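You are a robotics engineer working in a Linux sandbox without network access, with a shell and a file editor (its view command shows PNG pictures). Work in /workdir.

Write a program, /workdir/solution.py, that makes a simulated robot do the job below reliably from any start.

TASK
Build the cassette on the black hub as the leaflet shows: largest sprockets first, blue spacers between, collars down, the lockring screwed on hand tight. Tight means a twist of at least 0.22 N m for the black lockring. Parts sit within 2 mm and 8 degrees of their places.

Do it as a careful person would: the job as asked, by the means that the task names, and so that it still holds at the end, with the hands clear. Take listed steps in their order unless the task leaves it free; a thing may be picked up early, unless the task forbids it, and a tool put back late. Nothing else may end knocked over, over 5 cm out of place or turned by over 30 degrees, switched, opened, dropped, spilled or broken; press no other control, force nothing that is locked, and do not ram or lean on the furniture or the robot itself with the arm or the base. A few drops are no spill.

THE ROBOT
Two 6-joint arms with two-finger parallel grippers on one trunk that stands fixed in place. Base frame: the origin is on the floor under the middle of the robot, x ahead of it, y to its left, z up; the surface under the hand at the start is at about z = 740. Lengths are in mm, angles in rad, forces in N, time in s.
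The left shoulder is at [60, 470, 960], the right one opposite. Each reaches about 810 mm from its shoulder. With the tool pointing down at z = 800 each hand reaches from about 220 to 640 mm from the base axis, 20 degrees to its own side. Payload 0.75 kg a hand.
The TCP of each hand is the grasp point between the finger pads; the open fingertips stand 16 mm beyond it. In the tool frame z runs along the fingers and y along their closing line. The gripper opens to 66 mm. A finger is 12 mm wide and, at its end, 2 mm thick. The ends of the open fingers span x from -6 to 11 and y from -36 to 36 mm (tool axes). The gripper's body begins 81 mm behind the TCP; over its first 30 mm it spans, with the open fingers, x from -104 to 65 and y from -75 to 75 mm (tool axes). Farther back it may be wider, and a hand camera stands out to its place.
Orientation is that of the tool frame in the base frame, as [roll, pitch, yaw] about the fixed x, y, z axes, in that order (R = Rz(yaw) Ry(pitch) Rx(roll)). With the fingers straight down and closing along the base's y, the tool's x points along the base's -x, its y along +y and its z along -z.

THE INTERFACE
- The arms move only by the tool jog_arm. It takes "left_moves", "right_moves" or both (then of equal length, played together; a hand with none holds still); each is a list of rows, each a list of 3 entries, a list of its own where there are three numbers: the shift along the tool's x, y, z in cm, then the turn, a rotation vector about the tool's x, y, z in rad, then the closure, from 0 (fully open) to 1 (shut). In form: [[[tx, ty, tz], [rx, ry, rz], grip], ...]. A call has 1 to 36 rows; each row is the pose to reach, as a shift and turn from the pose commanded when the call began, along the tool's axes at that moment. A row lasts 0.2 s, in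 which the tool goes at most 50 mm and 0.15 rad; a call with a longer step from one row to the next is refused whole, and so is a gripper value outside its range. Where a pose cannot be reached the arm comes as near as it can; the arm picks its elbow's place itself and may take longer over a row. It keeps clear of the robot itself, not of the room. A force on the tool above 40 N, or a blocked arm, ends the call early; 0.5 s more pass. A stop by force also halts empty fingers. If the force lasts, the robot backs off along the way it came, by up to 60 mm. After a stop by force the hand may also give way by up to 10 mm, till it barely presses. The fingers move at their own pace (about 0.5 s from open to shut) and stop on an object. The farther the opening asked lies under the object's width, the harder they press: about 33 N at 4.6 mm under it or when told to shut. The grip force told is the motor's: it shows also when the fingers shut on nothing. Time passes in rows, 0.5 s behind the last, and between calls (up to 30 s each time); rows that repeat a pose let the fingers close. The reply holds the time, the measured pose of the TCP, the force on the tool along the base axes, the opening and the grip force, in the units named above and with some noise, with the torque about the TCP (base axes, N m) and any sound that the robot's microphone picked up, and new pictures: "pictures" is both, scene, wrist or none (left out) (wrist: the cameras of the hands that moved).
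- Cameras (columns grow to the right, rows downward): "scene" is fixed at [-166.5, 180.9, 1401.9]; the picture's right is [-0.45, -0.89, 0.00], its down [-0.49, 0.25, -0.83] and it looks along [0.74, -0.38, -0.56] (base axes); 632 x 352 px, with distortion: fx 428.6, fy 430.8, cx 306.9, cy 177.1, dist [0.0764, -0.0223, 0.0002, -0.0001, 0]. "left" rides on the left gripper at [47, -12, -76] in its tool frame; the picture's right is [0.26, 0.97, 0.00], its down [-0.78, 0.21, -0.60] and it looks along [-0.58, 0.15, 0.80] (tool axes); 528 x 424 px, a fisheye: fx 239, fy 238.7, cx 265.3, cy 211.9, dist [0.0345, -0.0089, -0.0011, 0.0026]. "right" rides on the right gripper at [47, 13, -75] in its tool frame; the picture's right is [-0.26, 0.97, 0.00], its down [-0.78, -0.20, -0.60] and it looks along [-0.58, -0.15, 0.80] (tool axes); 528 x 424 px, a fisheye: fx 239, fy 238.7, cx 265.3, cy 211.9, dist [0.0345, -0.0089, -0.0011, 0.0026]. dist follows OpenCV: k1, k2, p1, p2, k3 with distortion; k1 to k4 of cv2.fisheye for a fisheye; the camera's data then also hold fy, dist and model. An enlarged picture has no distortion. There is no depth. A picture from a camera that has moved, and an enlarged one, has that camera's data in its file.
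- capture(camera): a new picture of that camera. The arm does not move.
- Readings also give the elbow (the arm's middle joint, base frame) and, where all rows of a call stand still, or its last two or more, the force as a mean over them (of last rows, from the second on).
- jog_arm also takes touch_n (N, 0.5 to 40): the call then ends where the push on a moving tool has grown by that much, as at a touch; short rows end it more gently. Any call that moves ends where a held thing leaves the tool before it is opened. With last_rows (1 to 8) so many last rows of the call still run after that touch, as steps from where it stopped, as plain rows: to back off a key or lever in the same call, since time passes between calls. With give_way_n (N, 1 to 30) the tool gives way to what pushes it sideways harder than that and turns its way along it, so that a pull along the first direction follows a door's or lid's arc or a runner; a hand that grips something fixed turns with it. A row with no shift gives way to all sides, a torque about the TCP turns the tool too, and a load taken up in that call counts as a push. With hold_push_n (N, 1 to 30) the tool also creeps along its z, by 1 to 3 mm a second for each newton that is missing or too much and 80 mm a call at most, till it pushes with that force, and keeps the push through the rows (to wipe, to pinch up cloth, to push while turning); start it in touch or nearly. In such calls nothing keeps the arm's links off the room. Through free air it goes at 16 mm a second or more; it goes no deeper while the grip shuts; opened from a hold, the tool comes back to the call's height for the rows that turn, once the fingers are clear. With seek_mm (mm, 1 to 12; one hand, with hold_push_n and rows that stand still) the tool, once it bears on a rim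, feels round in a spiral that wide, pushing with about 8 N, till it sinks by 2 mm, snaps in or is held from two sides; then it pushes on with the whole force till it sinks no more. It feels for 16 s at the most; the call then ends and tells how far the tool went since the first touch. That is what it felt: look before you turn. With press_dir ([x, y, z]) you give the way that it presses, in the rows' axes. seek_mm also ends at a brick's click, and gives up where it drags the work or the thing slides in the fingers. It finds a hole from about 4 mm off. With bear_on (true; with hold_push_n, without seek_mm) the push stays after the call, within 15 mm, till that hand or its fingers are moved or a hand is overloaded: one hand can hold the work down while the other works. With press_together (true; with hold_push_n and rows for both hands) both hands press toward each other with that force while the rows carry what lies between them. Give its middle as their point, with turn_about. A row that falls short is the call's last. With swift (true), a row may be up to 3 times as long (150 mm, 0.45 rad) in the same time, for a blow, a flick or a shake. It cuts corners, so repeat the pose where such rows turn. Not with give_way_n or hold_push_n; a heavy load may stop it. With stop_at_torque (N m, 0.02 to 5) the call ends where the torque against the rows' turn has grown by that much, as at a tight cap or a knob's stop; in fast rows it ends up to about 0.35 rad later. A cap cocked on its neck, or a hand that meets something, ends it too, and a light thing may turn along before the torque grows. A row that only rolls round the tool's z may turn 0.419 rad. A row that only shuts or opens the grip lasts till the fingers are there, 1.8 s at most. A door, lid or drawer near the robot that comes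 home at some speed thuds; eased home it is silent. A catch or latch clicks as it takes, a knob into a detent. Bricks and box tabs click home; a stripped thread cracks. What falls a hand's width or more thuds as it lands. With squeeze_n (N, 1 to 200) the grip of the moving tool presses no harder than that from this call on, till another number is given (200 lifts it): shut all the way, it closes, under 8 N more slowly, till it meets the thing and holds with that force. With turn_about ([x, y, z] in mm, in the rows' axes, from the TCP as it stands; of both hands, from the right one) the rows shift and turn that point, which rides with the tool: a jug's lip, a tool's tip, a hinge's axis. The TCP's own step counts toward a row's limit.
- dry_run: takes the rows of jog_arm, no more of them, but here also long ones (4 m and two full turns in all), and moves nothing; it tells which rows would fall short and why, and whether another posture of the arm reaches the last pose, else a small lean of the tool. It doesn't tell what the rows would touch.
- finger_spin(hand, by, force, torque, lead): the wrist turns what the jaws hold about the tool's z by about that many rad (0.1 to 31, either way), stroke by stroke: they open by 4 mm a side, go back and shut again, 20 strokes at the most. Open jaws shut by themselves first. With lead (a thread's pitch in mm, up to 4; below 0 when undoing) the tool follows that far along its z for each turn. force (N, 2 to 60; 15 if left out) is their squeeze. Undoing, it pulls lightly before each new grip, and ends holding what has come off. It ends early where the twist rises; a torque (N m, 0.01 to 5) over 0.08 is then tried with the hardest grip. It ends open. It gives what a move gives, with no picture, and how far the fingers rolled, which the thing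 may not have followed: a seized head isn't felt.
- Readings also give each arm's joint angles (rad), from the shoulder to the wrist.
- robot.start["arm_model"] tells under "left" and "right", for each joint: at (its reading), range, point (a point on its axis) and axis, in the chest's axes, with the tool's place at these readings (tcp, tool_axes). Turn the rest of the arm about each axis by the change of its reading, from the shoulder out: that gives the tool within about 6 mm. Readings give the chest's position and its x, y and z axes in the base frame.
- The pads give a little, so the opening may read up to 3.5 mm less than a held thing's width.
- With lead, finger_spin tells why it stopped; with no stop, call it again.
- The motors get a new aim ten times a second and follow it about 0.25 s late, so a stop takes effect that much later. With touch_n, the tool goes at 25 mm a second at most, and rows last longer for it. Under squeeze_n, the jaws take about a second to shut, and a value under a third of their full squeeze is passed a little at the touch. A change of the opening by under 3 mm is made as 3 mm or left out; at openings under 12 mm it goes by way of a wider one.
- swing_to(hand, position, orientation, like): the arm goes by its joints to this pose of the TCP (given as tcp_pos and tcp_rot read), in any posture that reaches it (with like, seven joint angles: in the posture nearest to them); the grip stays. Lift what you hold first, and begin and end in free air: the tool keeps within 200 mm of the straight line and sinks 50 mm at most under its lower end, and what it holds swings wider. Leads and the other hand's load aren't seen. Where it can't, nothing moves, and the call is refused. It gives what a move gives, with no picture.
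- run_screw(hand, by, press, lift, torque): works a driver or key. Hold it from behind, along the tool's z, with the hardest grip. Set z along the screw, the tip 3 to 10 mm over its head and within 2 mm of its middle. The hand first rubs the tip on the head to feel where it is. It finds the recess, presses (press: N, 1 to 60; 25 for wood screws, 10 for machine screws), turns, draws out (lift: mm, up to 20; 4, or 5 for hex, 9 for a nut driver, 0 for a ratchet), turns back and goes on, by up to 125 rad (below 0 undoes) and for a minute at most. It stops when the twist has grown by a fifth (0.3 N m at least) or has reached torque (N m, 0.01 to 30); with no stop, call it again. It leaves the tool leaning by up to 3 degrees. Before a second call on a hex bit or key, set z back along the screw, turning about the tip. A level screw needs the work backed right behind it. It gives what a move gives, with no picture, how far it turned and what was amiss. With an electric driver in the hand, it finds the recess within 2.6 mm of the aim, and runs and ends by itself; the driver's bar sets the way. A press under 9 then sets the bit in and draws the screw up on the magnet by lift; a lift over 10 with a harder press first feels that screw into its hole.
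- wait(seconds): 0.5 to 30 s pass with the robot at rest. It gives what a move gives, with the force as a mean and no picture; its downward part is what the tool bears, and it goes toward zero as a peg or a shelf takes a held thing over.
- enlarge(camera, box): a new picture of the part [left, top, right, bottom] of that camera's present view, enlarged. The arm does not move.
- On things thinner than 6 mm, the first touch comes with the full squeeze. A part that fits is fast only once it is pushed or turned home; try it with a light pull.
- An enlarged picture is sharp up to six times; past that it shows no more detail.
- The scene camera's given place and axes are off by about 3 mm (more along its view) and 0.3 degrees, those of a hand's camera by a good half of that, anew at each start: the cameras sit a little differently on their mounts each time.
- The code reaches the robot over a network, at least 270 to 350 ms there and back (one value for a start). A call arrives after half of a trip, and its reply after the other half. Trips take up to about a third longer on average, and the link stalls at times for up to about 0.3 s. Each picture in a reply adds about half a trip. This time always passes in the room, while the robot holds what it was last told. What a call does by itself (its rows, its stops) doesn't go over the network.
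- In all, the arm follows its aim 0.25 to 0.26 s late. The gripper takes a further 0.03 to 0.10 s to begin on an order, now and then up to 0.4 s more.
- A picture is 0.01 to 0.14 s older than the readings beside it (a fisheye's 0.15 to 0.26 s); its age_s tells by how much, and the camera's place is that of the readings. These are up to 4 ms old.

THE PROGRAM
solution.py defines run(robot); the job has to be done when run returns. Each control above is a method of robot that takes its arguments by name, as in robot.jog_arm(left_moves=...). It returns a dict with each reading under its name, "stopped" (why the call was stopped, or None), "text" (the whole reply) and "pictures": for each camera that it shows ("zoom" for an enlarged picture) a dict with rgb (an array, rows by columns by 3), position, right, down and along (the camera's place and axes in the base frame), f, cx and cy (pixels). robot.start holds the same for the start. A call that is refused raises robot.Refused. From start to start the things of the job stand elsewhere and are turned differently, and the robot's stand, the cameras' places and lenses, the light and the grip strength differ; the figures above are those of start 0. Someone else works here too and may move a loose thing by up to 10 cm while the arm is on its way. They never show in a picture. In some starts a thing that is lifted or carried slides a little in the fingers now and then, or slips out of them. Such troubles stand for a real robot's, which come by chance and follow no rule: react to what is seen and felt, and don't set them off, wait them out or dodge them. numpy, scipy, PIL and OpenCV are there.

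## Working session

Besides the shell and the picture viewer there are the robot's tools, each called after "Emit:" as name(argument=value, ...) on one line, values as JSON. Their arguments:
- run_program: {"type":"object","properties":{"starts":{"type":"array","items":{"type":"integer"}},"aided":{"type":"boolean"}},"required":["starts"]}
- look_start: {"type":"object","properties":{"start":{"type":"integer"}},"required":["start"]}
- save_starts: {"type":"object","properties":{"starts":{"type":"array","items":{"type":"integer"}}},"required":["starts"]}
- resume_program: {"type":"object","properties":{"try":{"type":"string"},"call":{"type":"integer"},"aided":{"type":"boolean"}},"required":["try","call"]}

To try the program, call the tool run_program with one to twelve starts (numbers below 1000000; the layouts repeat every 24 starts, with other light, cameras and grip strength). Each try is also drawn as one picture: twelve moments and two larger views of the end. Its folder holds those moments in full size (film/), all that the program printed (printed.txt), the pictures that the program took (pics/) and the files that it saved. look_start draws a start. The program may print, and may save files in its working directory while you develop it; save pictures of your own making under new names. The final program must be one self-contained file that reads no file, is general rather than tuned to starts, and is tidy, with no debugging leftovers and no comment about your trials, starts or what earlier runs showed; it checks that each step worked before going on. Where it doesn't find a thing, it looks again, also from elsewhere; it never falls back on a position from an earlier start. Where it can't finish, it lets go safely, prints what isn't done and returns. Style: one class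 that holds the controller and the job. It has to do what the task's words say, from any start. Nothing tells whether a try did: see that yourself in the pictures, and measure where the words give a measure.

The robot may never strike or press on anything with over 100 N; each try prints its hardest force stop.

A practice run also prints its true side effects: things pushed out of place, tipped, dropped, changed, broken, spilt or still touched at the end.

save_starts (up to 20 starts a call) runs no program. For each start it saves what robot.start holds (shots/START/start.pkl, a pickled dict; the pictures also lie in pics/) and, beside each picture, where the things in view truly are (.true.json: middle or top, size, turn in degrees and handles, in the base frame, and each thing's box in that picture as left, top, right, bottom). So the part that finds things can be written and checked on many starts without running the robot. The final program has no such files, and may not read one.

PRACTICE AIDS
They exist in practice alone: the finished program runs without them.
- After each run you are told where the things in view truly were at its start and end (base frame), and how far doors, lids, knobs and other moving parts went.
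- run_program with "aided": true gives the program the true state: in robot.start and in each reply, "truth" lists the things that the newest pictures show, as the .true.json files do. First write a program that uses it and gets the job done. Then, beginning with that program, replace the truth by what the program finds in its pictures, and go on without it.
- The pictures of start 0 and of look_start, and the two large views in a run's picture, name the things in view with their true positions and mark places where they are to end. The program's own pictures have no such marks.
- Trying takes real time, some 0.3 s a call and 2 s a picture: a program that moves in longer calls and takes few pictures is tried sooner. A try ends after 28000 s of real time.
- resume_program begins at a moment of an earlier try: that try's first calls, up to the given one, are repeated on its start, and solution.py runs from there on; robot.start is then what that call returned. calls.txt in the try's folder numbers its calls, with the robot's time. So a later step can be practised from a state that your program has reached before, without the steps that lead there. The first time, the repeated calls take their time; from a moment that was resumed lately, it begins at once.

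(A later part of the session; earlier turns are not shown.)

```bash
cd /workdir && ls && wc -l src/* && cat src/a_head.py src/b_geom.py src/c_cam.py src/d_bench.py
```

```text
a.txt
b.txt
build.py
core.py
dev.txt
err0.py
err1.py
fake.py
fit0.py
fitg.py
geo.py
hubs.py
lay.py
lib.py
lib0.py
m.py
mont.py
pics
pl.py
runs
shots
show.py
solution.py
src
src_old
start0
t1.py
t2.py
t3.py
tab.py
unw.py
v
x1.py
x2.py
x3.py
x4.py
x5.py
x6.py
x7.py
   17 src/a_head.py
  181 src/b_geom.py
   95 src/c_cam.py
  124 src/d_bench.py
  114 src/e_parts.py
  118 src/e_shape.py
  103 src/f_fit.py
  363 src/m_job.py
  333 src/n_job.py
   52 src/z_dev.py
 1500 total
"""Builds the cassette on the black hub.

The hand cameras first survey the bench, which also calibrates both arms.  Each part is then found, gripped,
measured in the fingers, lined up with the splines of the freehub by sight, slid on and checked.  The lockring
is screwed on last.  Lengths are in mm and angles in rad; poses are 4 x 4 matrices.
"""
from functools import lru_cache
from types import SimpleNamespace as Record

import cv2
import numpy as np
from scipy.ndimage import map_coordinates
from scipy.spatial.transform import Rotation

DEG = np.pi / 180
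UP = np.array([0.0, 0.0, 1.0])
TABLE_Z = 740.0


# ---------------------------------------------------------------- poses and least squares

def pose(R=None, p=(0, 0, 0)):
    T = np.eye(4)
    if R is not None:
        T[:3, :3] = R
    T[:3, 3] = p
    return T


def shift(x, y, z):
    return pose(p=(x, y, z))


def turn(vector):
    return pose(cv2.Rodrigues(np.array(vector, float))[0])


def turn_z(angle):
    c, s = np.cos(angle), np.sin(angle)
    return np.array([[c, -s, 0, 0], [s, c, 0, 0], [0, 0, 1, 0], [0, 0, 0, 1]])


def turn_y(angle):
    c, s = np.cos(angle), np.sin(angle)
    return np.array([[c, 0, s, 0], [0, 1, 0, 0], [-s, 0, c, 0], [0, 0, 0, 1]])


POINT_DOWN = turn_y(np.pi)


def inverse(T):
    return pose(T[:3, :3].T, -T[:3, :3].T @ T[:3, 3])


def carry(T, points):
    return np.asarray(points, float) @ T[:3, :3].T + T[:3, 3]


def rotvec(T):
    return Rotation.from_matrix(T[:3, :3]).as_rotvec()


def nudged(T, x):
    """T shifted by x[:3] and turned by x[3:6] in its own axes."""
    return T @ pose(turn(x[3:6])[:3, :3], x[:3])


def blend(A, B, share):
    return pose(A[:3, :3] @ turn(share * rotvec(inverse(A) @ B))[:3, :3], A[:3, 3] + share * (B[:3, 3] - A[:3, 3]))


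def unit(v):
    v = np.asarray(v, float)
    return v / np.maximum(np.linalg.norm(v, axis=-1, keepdims=True), 1e-9)


def level(angle):
    return np.stack([np.cos(angle), np.sin(angle), np.zeros_like(angle)], -1)


def wrap(angle, period=2 * np.pi):
    return (angle + period / 2) % period - period / 2


def solve(residual, x, spread, scale, rounds=3):
    """Robust Gauss-Newton fit.  x has a prior of zero with the given spread; residuals over scale count less."""
    x = np.array(x, float)
    free = np.flatnonzero(spread)
    steps = np.eye(len(x))[free] * spread
    for _ in range(rounds):
        r = residual(x)
        J = np.array([residual(x + 1e-3 * step) - r for step in steps]).T * 1e3
        dx = np.zeros(len(free))
        for _ in range(3):
            weight = 1 / (scale ** 2 + (r + J @ dx) ** 2)
            H = J.T @ (J * weight[:, None]) + np.eye(len(free))
            dx = -np.linalg.solve(H, J.T @ (weight * r) + x[free] / spread[free])
        x += dx @ steps
    return x


# ---------------------------------------------------------------- arms

SIDE = {"left": -1, "right": 1}
OTHER = {"left": "right", "right": "left"}
UPPER_ARM = np.array([59.5, 0.0, 300.0])
FOREARM = 300.0
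HAND = 199.7
JOINT_RANGE = np.array([[-3.05, 3.05], [-1.81, 1.22], [0.2, 3.1], [-3.05, 3.05], [-1.83, 2.19], [-3.05, 3.05]])
# Errors of an arm: joint zeros (6), bending under weight (2), base pose (6) and camera mount (6).
ERROR_MEAN = np.r_[np.zeros(6), 0.02 * DEG, 0.12 * DEG, np.zeros(12)]
ERROR_SPREAD = np.r_[np.array([1, 1, 1, 2.5, 2.5, 2.5, 0.03, 0.08]) * DEG, [5] * 3, [0.3 * DEG] * 3,
                     [1.5] * 3, [0.2 * DEG] * 3]


def shoulder(hand):
    return np.array([60.0, -470.0 * SIDE[hand], 960.0])


def outward(hand, point):
    """The heading from the shoulder to point."""
    return np.arctan2(*(point - shoulder(hand))[1::-1])


def links(hand, q):
    """The poses of the elbow, the wrist and the tool."""
    s = SIDE[hand]
    elbow = pose(p=shoulder(hand)) @ turn_z(s * q[0]) @ turn_y(q[1]) @ pose(p=UPPER_ARM)
    wrist = elbow @ turn_y(q[2]) @ shift(0, 0, FOREARM)
    return elbow, wrist, wrist @ turn_z(s * q[3]) @ turn_y(q[4]) @ turn_z(s * q[5]) @ shift(0, 0, HAND)


def forward(hand, q):
    return links(hand, q)[2]


def joints_for(hand, T):
    """The joint angles, elbow up and wrist bent down, that put the tool at T; None if it is too far."""
    s = SIDE[hand]
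    w = T[:3, 3] - HAND * T[:3, 2] - shoulder(hand)
    upper, offset = np.linalg.norm(UPPER_ARM), np.arctan2(UPPER_ARM[0], UPPER_ARM[2])
    cosine = (w @ w - upper ** 2 - FOREARM ** 2) / (2 * upper * FOREARM)
    if abs(cosine) > 1:
        return None
    bend, heading = np.arccos(cosine), np.arctan2(w[1], w[0])
    lean = np.arctan2(np.hypot(w[0], w[1]), w[2]) - np.arctan2(FOREARM * np.sin(bend), upper + FOREARM * cosine)
    M = (turn_z(heading) @ turn_y(lean + bend)).T @ pose(T[:3, :3])
    return np.array([s * heading, lean - offset, bend + offset, s * np.arctan2(M[1, 2], M[0, 2]),
                     np.arccos(np.clip(M[2, 2], -1, 1)), s * np.arctan2(M[2, 1], -M[2, 0])])


def joint_margin(q):
    """How far the arm is from a joint's end, from full stretch and from a straight wrist."""
    if q is None:
        return -1.0
    return min((q - JOINT_RANGE[:, 0]).min(), (JOINT_RANGE[:, 1] - q).min(), q[4] - 0.1)


def weight_torques(hand, q, load=0.0):
    """The torque of the arm's weight and of a load (kg) at the shoulder and the elbow (N m)."""
    elbow, wrist, tool = links(hand, q)
    out = level(SIDE[hand] * q[0]) / 1000
    e, w, h, t = (np.vstack([elbow[:3, 3], wrist[:3, 3], carry(tool, [(0, 0, -110), (0, 0, 40)])]) - shoulder(hand)) @ out
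    return 9.81 * np.array([0.4 * e + 0.35 * (e + w) + 0.9 * h + load * t, 0.35 * (w - e) + 0.9 * (h - e) + load * (t - e)])


def joint_errors(hand, q, errors):
    return errors[:6] + np.r_[0, errors[6:8] * weight_torques(hand, q), 0, 0, 0]


def base_error(hand, errors):
    return nudged(pose(p=shoulder(hand)), errors[8:14]) @ pose(p=-shoulder(hand))


def true_tool(hand, q, errors):
    return base_error(hand, errors) @ forward(hand, q + joint_errors(hand, q, errors))


def true_joints(hand, T, errors):
    """The readings at which the tool is truly at T."""
    q = joints_for(hand, inverse(base_error(hand, errors)) @ T)
    return None if q is None else q - joint_errors(hand, q, errors)


def true_camera(view, errors):
    return true_tool(view.hand, view.q, errors) @ nudged(view.mount, errors[14:20])


def read_joints(hand, reply):
    """The joint readings, refined by the finer reading of the tool's pose."""
    q = np.delete(reply[hand + "_joint angles"], 2)
    goal = pose(Rotation.from_euler("xyz", reply[hand + "_tcp_rot"]).as_matrix(), reply[hand + "_tcp_pos"])

    def residual(x):
        off = inverse(goal) @ forward(hand, q + x)
        return np.r_[off[:3, 3] / 0.15, rotvec(off) / 0.0007] / 10

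    return q + solve(residual, np.zeros(6), np.full(6, 0.001), 0.1, rounds=1)


# ---------------------------------------------------------------- pictures

def picture_pose(picture):
    axes = np.array([picture["right"], picture["down"], picture["along"]], float).T
    return pose(Rotation.from_matrix(axes).as_matrix(), picture["position"])


def make_view(picture, hand, q, balance=None):
    """A hand camera's picture with its lens data, and its colours in units of the bench's grey."""
    rgb = cv2.GaussianBlur(np.asarray(picture["rgb"], np.float32), (0, 0), 0.7 if "dist" in picture else 1.0)
    if balance is None:
        top = rgb.max(2)
        plain = (rgb.sum(2) > 150) & (top - rgb.min(2) < 0.3 * top) & (top < 245)
        balance = np.median(rgb[plain], 0) if plain.sum() > 500 else np.full(3, 128, np.float32)
    T = picture_pose(picture)
    return Record(hand=hand, q=q, mount=inverse(forward(hand, q)) @ T, T=T, rgb=rgb / balance, balance=balance,
                  focal=np.array([picture["f"], picture.get("fy", picture["f"])]),
                  centre=np.array([picture["cx"], picture["cy"]]), fisheye=picture.get("dist"))


def fisheye_radius(angle, k):
    a2 = angle ** 2
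    return angle * (1 + a2 * (k[0] + a2 * (k[1] + a2 * (k[2] + a2 * k[3]))))


def project(view, points, T=None):
    T = view.T if T is None else T
    c = (np.asarray(points, float) - T[:3, 3]) @ T[:3, :3]
    if view.fisheye is None:
        scale = 1 / np.maximum(c[..., 2], 1e-3)
    else:
        r = np.maximum(np.hypot(c[..., 0], c[..., 1]), 1e-9)
        scale = fisheye_radius(np.minimum(np.arctan2(r, c[..., 2]), 1.5), view.fisheye) / r
    return c[..., :2] * scale[..., None] * view.focal + view.centre


def sample(image, pixels, fill=0.0):
    where = [pixels[..., 1], pixels[..., 0]]
    if image.ndim == 2:
        return map_coordinates(image, where, order=1, cval=fill)
    return np.stack([map_coordinates(image[..., c], where, order=1, cval=fill) for c in range(image.shape[2])], -1)


def plane_image(view, T, half, step):
    """The picture as it would be painted on the x-y plane of T, for +-half mm about its origin."""
    ticks = np.arange(-round(half / step), round(half / step) + 1) * step
    x, y = np.meshgrid(ticks, ticks)
    pixels = project(view, carry(T, np.stack([x, y, np.zeros_like(x)], -1))).astype(np.float32)
    return cv2.remap(view.rgb, pixels[..., 0], pixels[..., 1], cv2.INTER_LINEAR)


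def tint(rgb, colour):
    """About 1 where the colour is seen and about 0 on anything grey, whatever the brightness."""
    r, g, b = np.moveaxis(rgb, -1, 0)
    total = r + g + b + 0.12
    if colour == "wood":
        return np.minimum(r - b, 4 * (g - b)) / total / 0.25
    if colour == "blue":
        return (b - r) / total / 0.2
    return (r - 2 * g + b) / total / 0.5


def edge_normals(view, points, tangents):
    """Pixels of edge points, and the unit normals there: to the right of the tangent, seen from the camera."""
    pixels = project(view, points)
    along = unit(project(view, points + 0.2 * tangents) - pixels)
    return pixels, np.stack([-along[:, 1], along[:, 0]], -1)


def peaks(strength, offsets, allowed, reach):
    """The best allowed peak in each row, near ones preferred: its offset and its strength."""
    inner = strength[:, 1:-1]
    is_peak = (inner >= strength[:, :-2]) & (inner >= strength[:, 2:]) & allowed[:, 1:-1]
    k = 1 + np.argmax(np.where(is_peak, inner * (1 - 0.4 * (offsets[1:-1] / reach) ** 2), 0), 1)
    rows = np.arange(len(k))
    before, at, after = strength[rows, k - 1], strength[rows, k], strength[rows, k + 1]
    fine = 0.5 * (before - after) / np.minimum(before - 2 * at + after, -1e-6)
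    return offsets[k] + (offsets[1] - offsets[0]) * np.clip(fine, -1, 1), at * is_peak[rows, k - 1]


def colour_edges(view, points, tangents, colour, reach):
    """Where a coloured thing ends against the bright bench, within reach pixels of these outline points."""
    pixels, normals = edge_normals(view, points, tangents)
    offsets = np.arange(-reach - 4, reach + 4.01, 0.5)
    rgb = sample(view.rgb, pixels[:, None] + normals[:, None] * offsets[:, None])
    cue = tint(rgb, colour)
    allowed = (cue[:, 2:-14] > 0.45) & (np.abs(cue[:, 14:-2]) < 0.4) & (rgb[:, 16:].mean(-1) > 0.3)
    offset, strength = peaks(cue[:, 6:-10] - cue[:, 10:-6], offsets[8:-8], allowed, reach)
    return Record(pixels=pixels + normals * offset[:, None], normals=normals, seen=strength > 0.25)


def edge_misses(view, points, edges, T=None):
    return ((project(view, points, T) - edges.pixels) * edges.normals).sum(1)[edges.seen]


# ---------------------------------------------------------------- the boards and the hub's foot on the bench

SLABS = {"board": Record(length=236.6, width=144.2, height=7.5, colour="wood"),
         "holder": Record(length=210.7, width=100.5, height=6.6, colour="wood"),
         "foot": Record(length=118.3, width=88.0, height=6.5, colour="blue")}
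SHADED_EDGE = 3.0  # the lowest millimetres of a slab's side are too dark to show its colour


def slab_pose(place):
    return shift(place[0], place[1], TABLE_Z) @ turn_z(place[2])


def slab_outline(slab, eye):
    """Points and tangents of a slab's outline as seen from eye, in the slab's own frame."""
    points, tangents = [], []
    for k in range(4):
        out, along = level(k * np.pi / 2), level((k + 1) * np.pi / 2)
        depth, span = (slab.length, slab.width) if k % 2 == 0 else (slab.width, slab.length)
        t = np.linspace(-0.46, 0.46, 20)[:, None] * span
        points.append(out * depth / 2 + along * t + UP * (slab.height if eye @ out < depth / 2 else SHADED_EDGE))
        tangents.append(np.tile(along, (len(t), 1)))
    return np.vstack(points), np.vstack(tangents)


def slab_edges(view, name, place, reach):
    T = slab_pose(place)
    points, tangents = slab_outline(SLABS[name], carry(inverse(T), view.T[:3, 3]))
    edges = colour_edges(view, carry(T, points), tangents @ T[:3, :3].T, SLABS[name].colour, reach)
    edges.points = points
    return edges


def rectangle_match(evidence, slab, step):
    """For each pixel of a map, the best score and heading of the slab lying there with a free rim around it."""
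    ticks = np.arange(-round(0.7 * slab.length / step), round(0.7 * slab.length / step) + 1) * step
    x, y = np.meshgrid(ticks, ticks)
    best, heading = np.full(evidence.shape, -9, np.float32), np.zeros(evidence.shape)
    for angle in np.arange(-180, 0, 4) * DEG:
        u, v = x * np.cos(angle) + y * np.sin(angle), y * np.cos(angle) - x * np.sin(angle)
        outside = np.maximum(np.abs(u) - slab.length / 2, np.abs(v) - slab.width / 2)
        inner, rim = outside < -3, (outside > 3) & (outside < 18)
        kernel = inner / inner.sum() - 0.5 * rim / rim.sum()
        score = cv2.filter2D(evidence, -1, kernel.astype(np.float32), borderType=cv2.BORDER_CONSTANT)
        heading[score > best] = angle
        best = np.maximum(best, score)
    return best, heading


def find_slabs(views):
    """Rough places (x, y, heading) of the slabs that these views show, by name."""
    half, step = 500, 4.0
    centre = shift(450, -100, TABLE_Z + 7)
    maps = [plane_image(view, centre, half, step) for view in views]
    grey = [(m.mean(-1) > 0.45) & (np.abs(tint(m, "wood")) < 0.3) for m in maps]
    evidence = {colour: np.clip(sum((tint(m, colour) > 0.45) * (m.mean(-1) > 0.08) - 0.7 * g
                                    for m, g in zip(maps, grey)), -0.7, 1).astype(np.float32)
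                for colour in ("wood", "blue")}
    ticks = np.arange(len(maps[0])) * step - half
    x, y = np.meshgrid(ticks + centre[0, 3], ticks + centre[1, 3])
    found = {}
    for name, slab in SLABS.items():
        score, heading = rectangle_match(evidence[slab.colour], slab, step)
        for other in found.values():
            distance = np.hypot(x - other[0], y - other[1])
            score[(distance < 150) if slab.colour == "wood" else (distance > 400)] = -9
        k = np.unravel_index(np.argmax(score), score.shape)
        if score[k] > 0.45:
            found[name] = np.array([x[k], y[k], heading[k]])
    return found


def align_view(view, places):
    """Turns a view whose direction is some degrees off till the slabs cover their colours."""
    grid = np.array([(u, v, 0) for u in np.linspace(-0.46, 0.46, 12) for v in np.linspace(-0.45, 0.45, 7)])
    grey = (view.rgb.mean(-1) > 0.45) & (np.abs(tint(view.rgb, "wood")) < 0.3)
    layers = [(cv2.GaussianBlur((tint(view.rgb, SLABS[name].colour) > 0.45) - grey.astype(np.float32), (0, 0), 2),
               carry(slab_pose(place), grid * (SLABS[name].length, SLABS[name].width, 0)))
              for name, place in places.items()]
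    tries = [view.T @ turn(np.array([a, b, c]) * DEG)
             for a in np.arange(-9, 9.1, 1.5) for b in np.arange(-9, 9.1, 1.5) for c in np.arange(-6, 6.1, 2)]
    view.T = max(tries, key=lambda T: sum(sample(image, project(view, points, T)).sum() for image, points in layers))


def fit_slab(view, name, place):
    """Refines a slab's place in a view whose own place is known."""
    for reach in (10, 6, 3):
        edges = slab_edges(view, name, place, reach)
        place = place + solve(lambda x: edge_misses(view, carry(slab_pose(place + x), edges.points), edges),
                              np.zeros(3), np.array([20, 20, 0.2]), 0.4 + reach / 5)
    return place


def adjust_bench(views, places, errors, reaches):
    """Fits the arms' errors and the slabs' places to the outlines in all views; returns the outline points seen."""
    names, hands = list(places), sorted({view.hand for view in views})
    size = len(ERROR_MEAN)
    start = np.array([places[name] for name in names])
    spread = np.r_[np.tile(ERROR_SPREAD, len(hands)), np.tile([60, 60, 0.3], len(names))]
    x = np.r_[np.concatenate([errors[hand] - ERROR_MEAN for hand in hands]), np.zeros(start.size)]

    def unpack(x):
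        return ({hand: ERROR_MEAN + x[k * size:(k + 1) * size] for k, hand in enumerate(hands)},
                dict(zip(names, start + x[len(hands) * size:].reshape(-1, 3))))

    def residual(x):
        arm_errors, slab_places = unpack(x)
        misses = []
        for view, found in zip(views, measured):
            T = true_camera(view, arm_errors[view.hand])
            misses += [edge_misses(view, carry(slab_pose(slab_places[name]), edges.points), edges, T)
                       for name, edges in found.items()]
        return np.concatenate(misses)

    for reach in reaches:
        measured = [{name: slab_edges(view, name, places[name], reach) for name in names} for view in views]
        x = solve(residual, x, spread, 0.4 + reach / 5, rounds=1)
        for known, fitted in zip((errors, places), unpack(x)):
            known.update(fitted)
        for view in views:
            view.T = true_camera(view, errors[view.hand])
    return [{name: int((np.abs(edge_misses(view, carry(slab_pose(places[name]), edges.points), edges)) < 1).sum())
             for name, edges in found.items()} for view, found in zip(views, measured)]
```

```bash
cd /workdir && cat src/e_parts.py src/e_shape.py src/f_fit.py
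```

```text
# ---------------------------------------------------------------- the parts, in the leaflet's order

HUB_HEIGHT = 157.0
SPLINE_LENGTH = 35.0
PLATE = 1.8
FINGER_END = 16.0
OPEN_WIDTH = 66.0


def pitch_radius(teeth):
    return 6.35 / np.sin(np.pi / teeth)


def standing(name, teeth, height, slot, grip, release):
    """A sprocket in the holder, taken by its faces; grip is the fingertips' distance from its middle."""
    radius = pitch_radius(teeth) + 1.4
    return Record(name=name, kind="sprocket", teeth=teeth, radius=radius, height=height, bore=16.2, grip=grip,
                  release=release, hand="left", slab="holder", home=shift(slot, 0, 9.5 + radius) @ turn_y(np.pi / 2))


def lying(name, kind, teeth, peg):
    """A part on the peg board, taken by its rim."""
    radius, height, bore, level = {"spacer": (20.75, 2.52, 18.0, 23.3), "lockring": (19.5, 14.0, 11.0, 17.0),
                                   "sprocket": (pitch_radius(max(teeth, 11)) + 1.4, 4.3, 16.2, 24.1)}[kind]
    return Record(name=name, kind=kind, teeth=teeth, radius=radius, height=height, bore=bore, grip=radius - 7,
                  release=None, hand="right", slab="board", home=shift(*peg, level))


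def cassette_parts():
    """A part's frame lies in its middle, with z toward the lockring.  Levels count from the top of the freehub:
    bottom is that of the seated part's underside, release that at which the fingers can go no deeper."""
    parts = [standing("sprocket cluster", 30, 10.44, 41, 28, -33.5),
             lying("first spacer", "spacer", 0, (-85, -42)),
             standing("21-tooth sprocket", 21, PLATE, -40, 27, -9.5),
             lying("second spacer", "spacer", 0, (0, 42)),
             standing("19-tooth sprocket", 19, PLATE, 80, 26, -8.0),
             lying("third spacer", "spacer", 0, (85, -42)),
             standing("17-tooth sprocket", 17, PLATE, -80, 25, -6.0),
             standing("15-tooth sprocket", 15, 4.3, 0, 23.5, -6.0),
             lying("13-tooth sprocket", "sprocket", 13, (-85, 42)),
             lying("11-tooth sprocket", "sprocket", 11, (0, -42)),
             lying("lockring", "lockring", 0, (85, 42))]
    level = -SPLINE_LENGTH
    for part in parts:
        part.bottom, level = (-2.6 if part.kind == "lockring" else level), level + part.height
        if part.release is None:
            part.release = part.bottom + (4.0 if part.kind == "spacer" else 0.0)
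        part.state, part.pose, part.mass = "home", None, 0.3 if part.teeth == 30 else 0.002 * part.teeth
    return parts


def face_grasps(part):
    """Poses of the tool in the part's frame that pinch it by its faces."""
    middle = (part.height - PLATE) / 2 if part.teeth in (13, 15) else 0.0
    return [turn_z(a * DEG) @ shift(-part.grip - FINGER_END, 0, middle) @ turn_y(np.pi / 2) @ turn_z(side * np.pi / 2)
            for a in range(0, 360, 5) for side in (-1, 1)]


def rim_grasp(part, heading, beyond):
    """The tool across the part's rim, leaning by 14 degrees, its fingertips so far beyond the part's middle."""
    return turn_z(heading) @ POINT_DOWN @ turn_y(-14 * DEG) @ shift(-2, 0, beyond - FINGER_END)


def pivoted(held, angle):
    """A held part's pose after it has turned about the fingers' closing line."""
    return pose(turn_y(angle)[:3, :3] @ held[:3, :3], held[:3, 3])


# ---------------------------------------------------------------- room to move

HAND_BALLS = np.array([[0, y, -85, 22] for y in (-58, -29, 0, 29, 58)]
                      + [[54, 0, -80, 25], [-60, 0, -122, 24], [-95, 0, -117, 30]]
                      + [[-3, 0, z, 38] for z in (-120, -160, -200)], float)
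FINGER_TIPS = [len(HAND_BALLS) + k for k in (0, 1, 3, 4)]


def arm_balls(hand, q, errors, opening):
    """Balls (x, y, z, radius) that cover the forearm, the gripper and the fingers."""
    T = true_tool(hand, q, errors)
    elbow, wrist = links(hand, q)[0][:3, 3], carry(T, (0, 0, -HAND))
    fingers = [[x, side * (opening / 2 + y), z, r] for side in (-1, 1)
               for x, y, z, r in ((2, 1, 11, 6), (0, 6, -8, 13), (0, 14, -40, 26))]
    balls = np.vstack([HAND_BALLS, fingers])
    forearm = [[*(elbow + share * (wrist - elbow)), 38] for share in np.linspace(0, 0.85, 6)]
    return np.vstack([np.c_[carry(T, balls[:, :3]), balls[:, 3]], forearm])


def part_balls(part, T):
    rim = carry(T, (part.radius - 6) * level(np.linspace(0, 2 * np.pi, 20, endpoint=False)))
    return np.c_[rim, np.full(len(rim), max(6, part.height / 2 + 2))]


def bench_boxes(places, parts):
    """Boxes (x, y, heading, half length, half width, top) for the slabs, their pegs and their slots."""
    boxes = [[*places[name], slab.length / 2, slab.width / 2, TABLE_Z + 8] for name, slab in SLABS.items()]
    for part in parts:
        x, y = (slab_pose(places[part.slab]) @ part.home)[:2, 3]
        size = (17, 17, 24) if part.slab == "board" else (12, 36, 38) if part.teeth == 30 else (8, 30, 26)
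        boxes.append([x, y, places[part.slab][2], size[0], size[1], TABLE_Z + size[2]])
    return np.array(boxes)


def clearance(balls, others):
    """The least gap between these balls and the others' balls and boxes, the bench and the leaflet behind."""
    x, y, z, r = balls.T
    gaps = np.linalg.norm(balls[:, None, :3] - others.balls[:, :3], axis=-1) - others.balls[:, 3]
    bx, by, heading, length, width, top = others.boxes.T[:, :, None]
    u, v = ((x - bx) * np.cos(a) + (y - by) * np.sin(a) for a in (heading, heading + np.pi / 2))
    beyond = np.array([np.abs(u) - length, np.abs(v) - width, z - top])
    boxes = np.linalg.norm(np.maximum(beyond, 0), axis=0) + np.minimum(beyond.max(0), 0)
    leaflet = np.maximum.reduce([0.9 * (600 - x) + 0.42 * (z - TABLE_Z), z - 1010, -300 - y])
    return (np.minimum.reduce([gaps.min(1), boxes.min(0), z - TABLE_Z, leaflet]) - r).min()


# ---------------------------------------------------------------- outlines of the hub and the parts
# An outline is an array of edge points, each with its place, its tangent and the normals of its two faces.

def edge_points(a, b, face, other, spacing):
    """Outline points spread along the straight edges from a to b."""
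    rows = []
    for a, b, face, other in zip(*np.broadcast_arrays(a, b, face, other)):
        count = max(1, int(np.linalg.norm(b - a) / spacing))
        rows += [[a + (b - a) * (k + 0.5) / count, unit(b - a), face, other] for k in range(count)]
    return np.array(rows)


def loop(corners, levels, spacing, hollow):
    """The edges of a wall on a closed polygon; levels lists (z, +1 or -1) for its top and bottom edges."""
    ends = np.roll(corners, -1, 0)
    out = np.cross(unit(ends - corners), -UP if hollow else UP)
    return np.vstack([edge_points(corners + z * UP, ends + z * UP, out, side * UP, spacing) for z, side in levels])


def wall(radii, angles, levels, spacing, hollow=False):
    return loop(np.asarray(radii, float)[..., None] * level(np.asarray(angles, float)), levels, spacing, hollow)


def circle(radius, levels, hollow=False, count=60):
    return wall(radius / np.cos(np.pi / count), np.arange(count) * 2 * np.pi / count, levels, 99, hollow)


def ninefold(outline):
    return np.vstack([outline @ turn_z(k * 40 * DEG)[:3, :3].T for k in range(9)])


def teeth_outline(teeth, levels):
    shares = np.array([0.0, 0.07, 0.14, 0.23, 0.32, 0.41, 0.5])
    heights = np.array([2.0, 2.0, 0.06, -1.37, -2.97, -3.65, -3.78])
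    shares, heights = np.r_[-shares[:0:-1], shares[1:-1]], np.r_[heights[:0:-1], heights[1:-1]]
    angles = (np.arange(teeth)[:, None] + 0.5 + shares).ravel() * 2 * np.pi / teeth
    return wall(np.tile(heights, teeth) + pitch_radius(teeth), angles, levels, 9)


def bore_outline(levels):
    angles = np.arange(9)[:, None] * 40 + np.array([-10.32, 0, 10.32, 10.32, 20, 29.68])
    return wall(np.tile([17.38] * 3 + [16.2] * 3, 9), angles.ravel() * DEG, levels, 1.3, True)


def window_outline(outer, levels):
    angles = np.linspace(7.11, 32.89, 5) * DEG
    return ninefold(wall([outer] * 5 + [24.08] * 5, np.r_[angles, angles[::-1]], levels, 3.5, True))


def hole_outline(centre, radius, levels):
    return ninefold(loop(radius * level(np.arange(12) * np.pi / 6) + (centre, 0, 0), levels, 9, True))


@lru_cache(None)
def part_outlines(kind, teeth, side):
    """The round or nine-fold features of a part, and its teeth, as they show from above (side 1) or below (-1)."""
    def faces(height):
        return [(height / 2, 1), (-height / 2, -1)]

    if kind == "spacer":
        return [np.vstack([circle(18.03, faces(2.7), True), circle(20.4, faces(2.7))])]
    if kind == "lockring":
        rings = [circle(10.98, [(7 * side, side)], True), circle(19.05, [(7, 1), (-0.36, -1)])]
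        return [np.vstack(rings + ([circle(13.5, [(-7, -1)])] if side < 0 else []))]
    if teeth == 30:
        windows = window_outline(39.62 if side > 0 else 51.73, [(5.22 * side, side), ((5.22 - PLATE) * side, -side)])
        rims = [teeth_outline(30, [(PLATE - 5.22, 1), (-5.22, -1)])]
        if side > 0:
            rims += [teeth_outline(27, [(PLATE / 2, 1)]), teeth_outline(24, [(5.22, 1)])]
        return [np.vstack([bore_outline(faces(10.44)), windows]), np.vstack(rims)]
    if teeth <= 15:
        inner = [bore_outline(faces(4.21))] + ([circle(20.38, [(-2.1, -1)])] if side < 0 else [])
        return [np.vstack(inner), teeth_outline(teeth, [(2.1, 1), (2.1 - PLATE, -1)])]
    both = faces(PLATE)
    holes = {21: window_outline(33.54, both), 19: hole_outline(27.26, 5.68, both), 17: hole_outline(25.25, 3.64, both)}
    return [np.vstack([bore_outline(both), holes[teeth]]), teeth_outline(teeth, both)]


@lru_cache(None)
def hub_outlines():
    """The round features of the freehub and its ribs; the origin is the middle of its top, a rib lies on x."""
    rounds = [circle(13.85, [(0, 1)], True), circle(15.3, [(0, 1)]),
              circle(6.99, [(3.02, 1)], count=36), circle(8.47, [(1.44, 1)], count=36)]
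    out, side = np.eye(3)[:2]
    ribs = [edge_points([[17.25, -2.64, -1.25]], [[17.25, 2.64, -1.25]], out, UP, 1.3)]
    for s in (-1, 1):
        corner = [[17.25, s * 2.64, -1.25]]
        ribs += [edge_points([[15.97, s * 1.48, 0]], corner, UP, s * side, 1.0),
                 edge_points(corner, [[17.25, s * 2.64, -12]], out, s * side, 2.5)]
    return np.vstack(rounds), ninefold(np.vstack(ribs))


def finger_corners(T, opening):
    """The corners of each finger; the first four are those of its tip."""
    return [carry(T, [[x, side * (opening / 2 + y), z] for x, y, z in (
        (-3, 0, 16), (7, 0, 16), (-3, 2, 16), (7, 2, 16), (-28, 4, -45), (28, 4, -45), (-28, 28, -42), (28, 28, -42))])
        for side in (-1, 1)]


def mask_fingers(view, fingers):
    free = np.ones(view.rgb.shape[:2], np.float32)
    for corners in fingers:
        if carry(inverse(view.T), corners)[:, 2].min() > 5:
            cv2.fillConvexPoly(free, cv2.convexHull(np.round(project(view, corners)).astype(np.int32)), 0)
    view.free = cv2.erode(free, np.ones((11, 11)), borderValue=0)
    view.covers, view.maps = [], None


def part_cover(part, T):
    """A cover is a pile of flat rings that hides what lies behind it."""
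    levels = (0, 7) if part.kind == "lockring" else (-part.height / 2, part.height / 2)
    return Record(T=T, levels=levels, inner=part.bore - 0.5, outer=part.radius)


def hub_cover(T):
    return Record(T=T, levels=np.arange(0, -SPLINE_LENGTH, -3), inner=0, outer=16.0)


# ---------------------------------------------------------------- finding a known outline in a picture

def edge_maps(view):
    """For eight directions, how clearly an edge of that direction shows at each pixel of the halved picture."""
    small = cv2.resize(view.rgb, None, fx=0.5, fy=0.5, interpolation=cv2.INTER_AREA)
    gx, gy = (cv2.Sobel(np.sqrt(small + 0.05), -1, *order) for order in ((1, 0), (0, 1)))
    strength = [np.linalg.norm(np.cos(a) * gx + np.sin(a) * gy, axis=-1) for a in np.arange(8) * np.pi / 8]
    clear = [np.maximum(strength[k] - strength[(k + 4) % 8], 0) for k in range(8)]
    floor = 0.05 + 2 * np.median(strength[0])
    maps = [(c / (c + floor)).astype(np.float32) for c in clear]
    return np.array([cv2.GaussianBlur(m, (0, 0), 0.8) - cv2.GaussianBlur(m, (0, 0), 5) for m in maps])


def in_sight(view, outline, T):
    """Those points of the outline at T that face the camera, lie in the picture and are not covered."""
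    sight = unit(carry(inverse(T), view.T[:3, 3]) - outline[:, 0])
    outline = outline[np.einsum("nij,nj->ni", outline[:, 2:], sight).max(1) > 0.1]
    points = carry(T, outline[:, 0])
    free = sample(view.free, project(view, points)) > 0.99
    for cover in view.covers:
        eye, local = carry(inverse(cover.T), view.T[:3, 3]), carry(inverse(cover.T), points)
        share = (np.array(cover.levels)[:, None] - eye[2]) / (local[:, 2] - eye[2])
        radius = np.linalg.norm((eye + share[..., None] * (local - eye))[..., :2], axis=-1)
        free &= ((share > 1) | (radius < cover.inner) | (radius > cover.outer)).all(0)
    return outline[free]


def match(view, outline, poses, reach):
    """The best of these poses, each shifted across the line of sight by up to reach mm."""
    if view.maps is None:
        view.maps = edge_maps(view)
    distance = np.linalg.norm(poses[0][:3, 3] - view.T[:3, 3])
    span = int(reach * view.focal[0] / distance / 2) + 1
    padded = np.pad(view.maps, ((0, 0), (span, span + 1), (span, span + 1)))
    windows = np.lib.stride_tricks.sliding_window_view(padded, (2 * span + 1,) * 2, (1, 2))
    best = (-np.inf, poses[0], (0, 0))
    for T in poses:
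        seen = in_sight(view, outline, T)
        pixels, normals = edge_normals(view, carry(T, seen[:, 0]), seen[:, 1] @ T[:3, :3].T)
        column, row = (pixels / 2 + 0.25).astype(int).T
        direction = np.round(np.arctan2(normals[:, 1], normals[:, 0]) * 8 / np.pi).astype(int) % 8
        score = windows[direction, row, column].sum(0) / (len(seen) + 0.1 * len(outline))
        if score.max() > best[0]:
            best = (score.max(), T, np.array(np.unravel_index(score.argmax(), score.shape))[::-1] - span)
    _, T, offset = best
    across = view.T[:3, :2].T
    slope = project(view, T[:3, 3] + across) - project(view, T[:3, 3])
    return pose(p=np.linalg.solve(slope.T, 2.0 * np.array(offset)) @ across) @ T


def outline_edges(view, outline, T, reach):
    """The edges in the picture that lie within reach pixels of the outline at T."""
    seen = in_sight(view, outline, T)
    pixels, normals = edge_normals(view, carry(T, seen[:, 0]), seen[:, 1] @ T[:3, :3].T)
    offsets = np.arange(-reach - 1.5, reach + 1.51, 0.5)
    line, along = pixels[:, None] + normals[:, None] * offsets[:, None], normals[:, None, ::-1] * (1, -1)
    left, right = sample(view.rgb, line - along), sample(view.rgb, line + along)
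    rgb = (left + right) / 2
    strength = np.linalg.norm(rgb[:, 4:] - rgb[:, :-4], axis=-1)
    straight = np.linalg.norm(left - right, axis=-1)[:, 2:-2] < 0.6 * strength
    offset, peak = peaks(strength, offsets[2:-2], straight, reach)
    return Record(points=seen[:, 0], pixels=pixels + normals * offset[:, None], normals=normals, seen=peak > 0.035)


def refine(views, outline, T, spread, reaches=(4, 2.5, 1.5), prior=None):
    """Fits the outline's pose to the edges; returns it with the share of the outline that was confirmed."""
    prior = T if prior is None else prior
    x = np.r_[(inverse(prior) @ T)[:3, 3], rotvec(inverse(prior) @ T)]
    for reach in reaches:
        found = [outline_edges(view, outline, nudged(prior, x), reach) for view in views]

        def residual(x):
            return np.concatenate([edge_misses(view, carry(nudged(prior, x), edges.points), edges)
                                   for view, edges in zip(views, found)])

        x = solve(residual, x, np.array(spread, float), 0.3 + reach / 4, rounds=2)
    count = sum(len(edges.points) for edges in found)
    return nudged(prior, x), (np.abs(residual(x)) < 0.8).sum() / (count + 0.1 * len(outline) * len(views))


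def deeper(view, T, steps):
    """T moved along the line of sight by each of these distances."""
    return [pose(p=step * unit(T[:3, 3] - view.T[:3, 3])) @ T for step in steps]


def find_part(view, part, guesses, reach, twist, spread):
    """The part's pose in this view, within reach mm and twist degrees of one of the guesses, and how well it fits."""
    side = 1 if (view.T[:3, 3] - guesses[0][:3, 3]) @ guesses[0][:3, 2] > 0 else -1
    outlines = part_outlines(part.kind, part.teeth, side)
    whole = np.vstack(outlines)
    twists = np.arange(-twist, twist + 0.1) * DEG if part.teeth else [0]
    if part.teeth and twist >= 20:
        rough = [match(view, outline, [T @ turn_z(a) for T in guesses for a in angles], reach)
                 for outline, angles in ((outlines[0], twists[::2]), (outlines[1], twists[::2] * 9 / part.teeth))]
        guesses = [rough[0] @ turn_z(k * 40 * DEG) for k in range(9)]
        guesses += [rough[1] @ turn_z(k * 2 * np.pi / part.teeth) for k in range(part.teeth)]
        T = match(view, whole, guesses, 1)
        T = match(view, whole, [U @ turn_z(a * DEG) for U in deeper(view, T, range(-4, 5, 2)) for a in (-1, 0, 1)], 1)
    else:
        T = match(view, whole, [T @ turn_z(a) for T in guesses for a in twists], reach)
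    return refine([view], whole, T, np.r_[spread, 0.05 * bool(part.teeth)])
```

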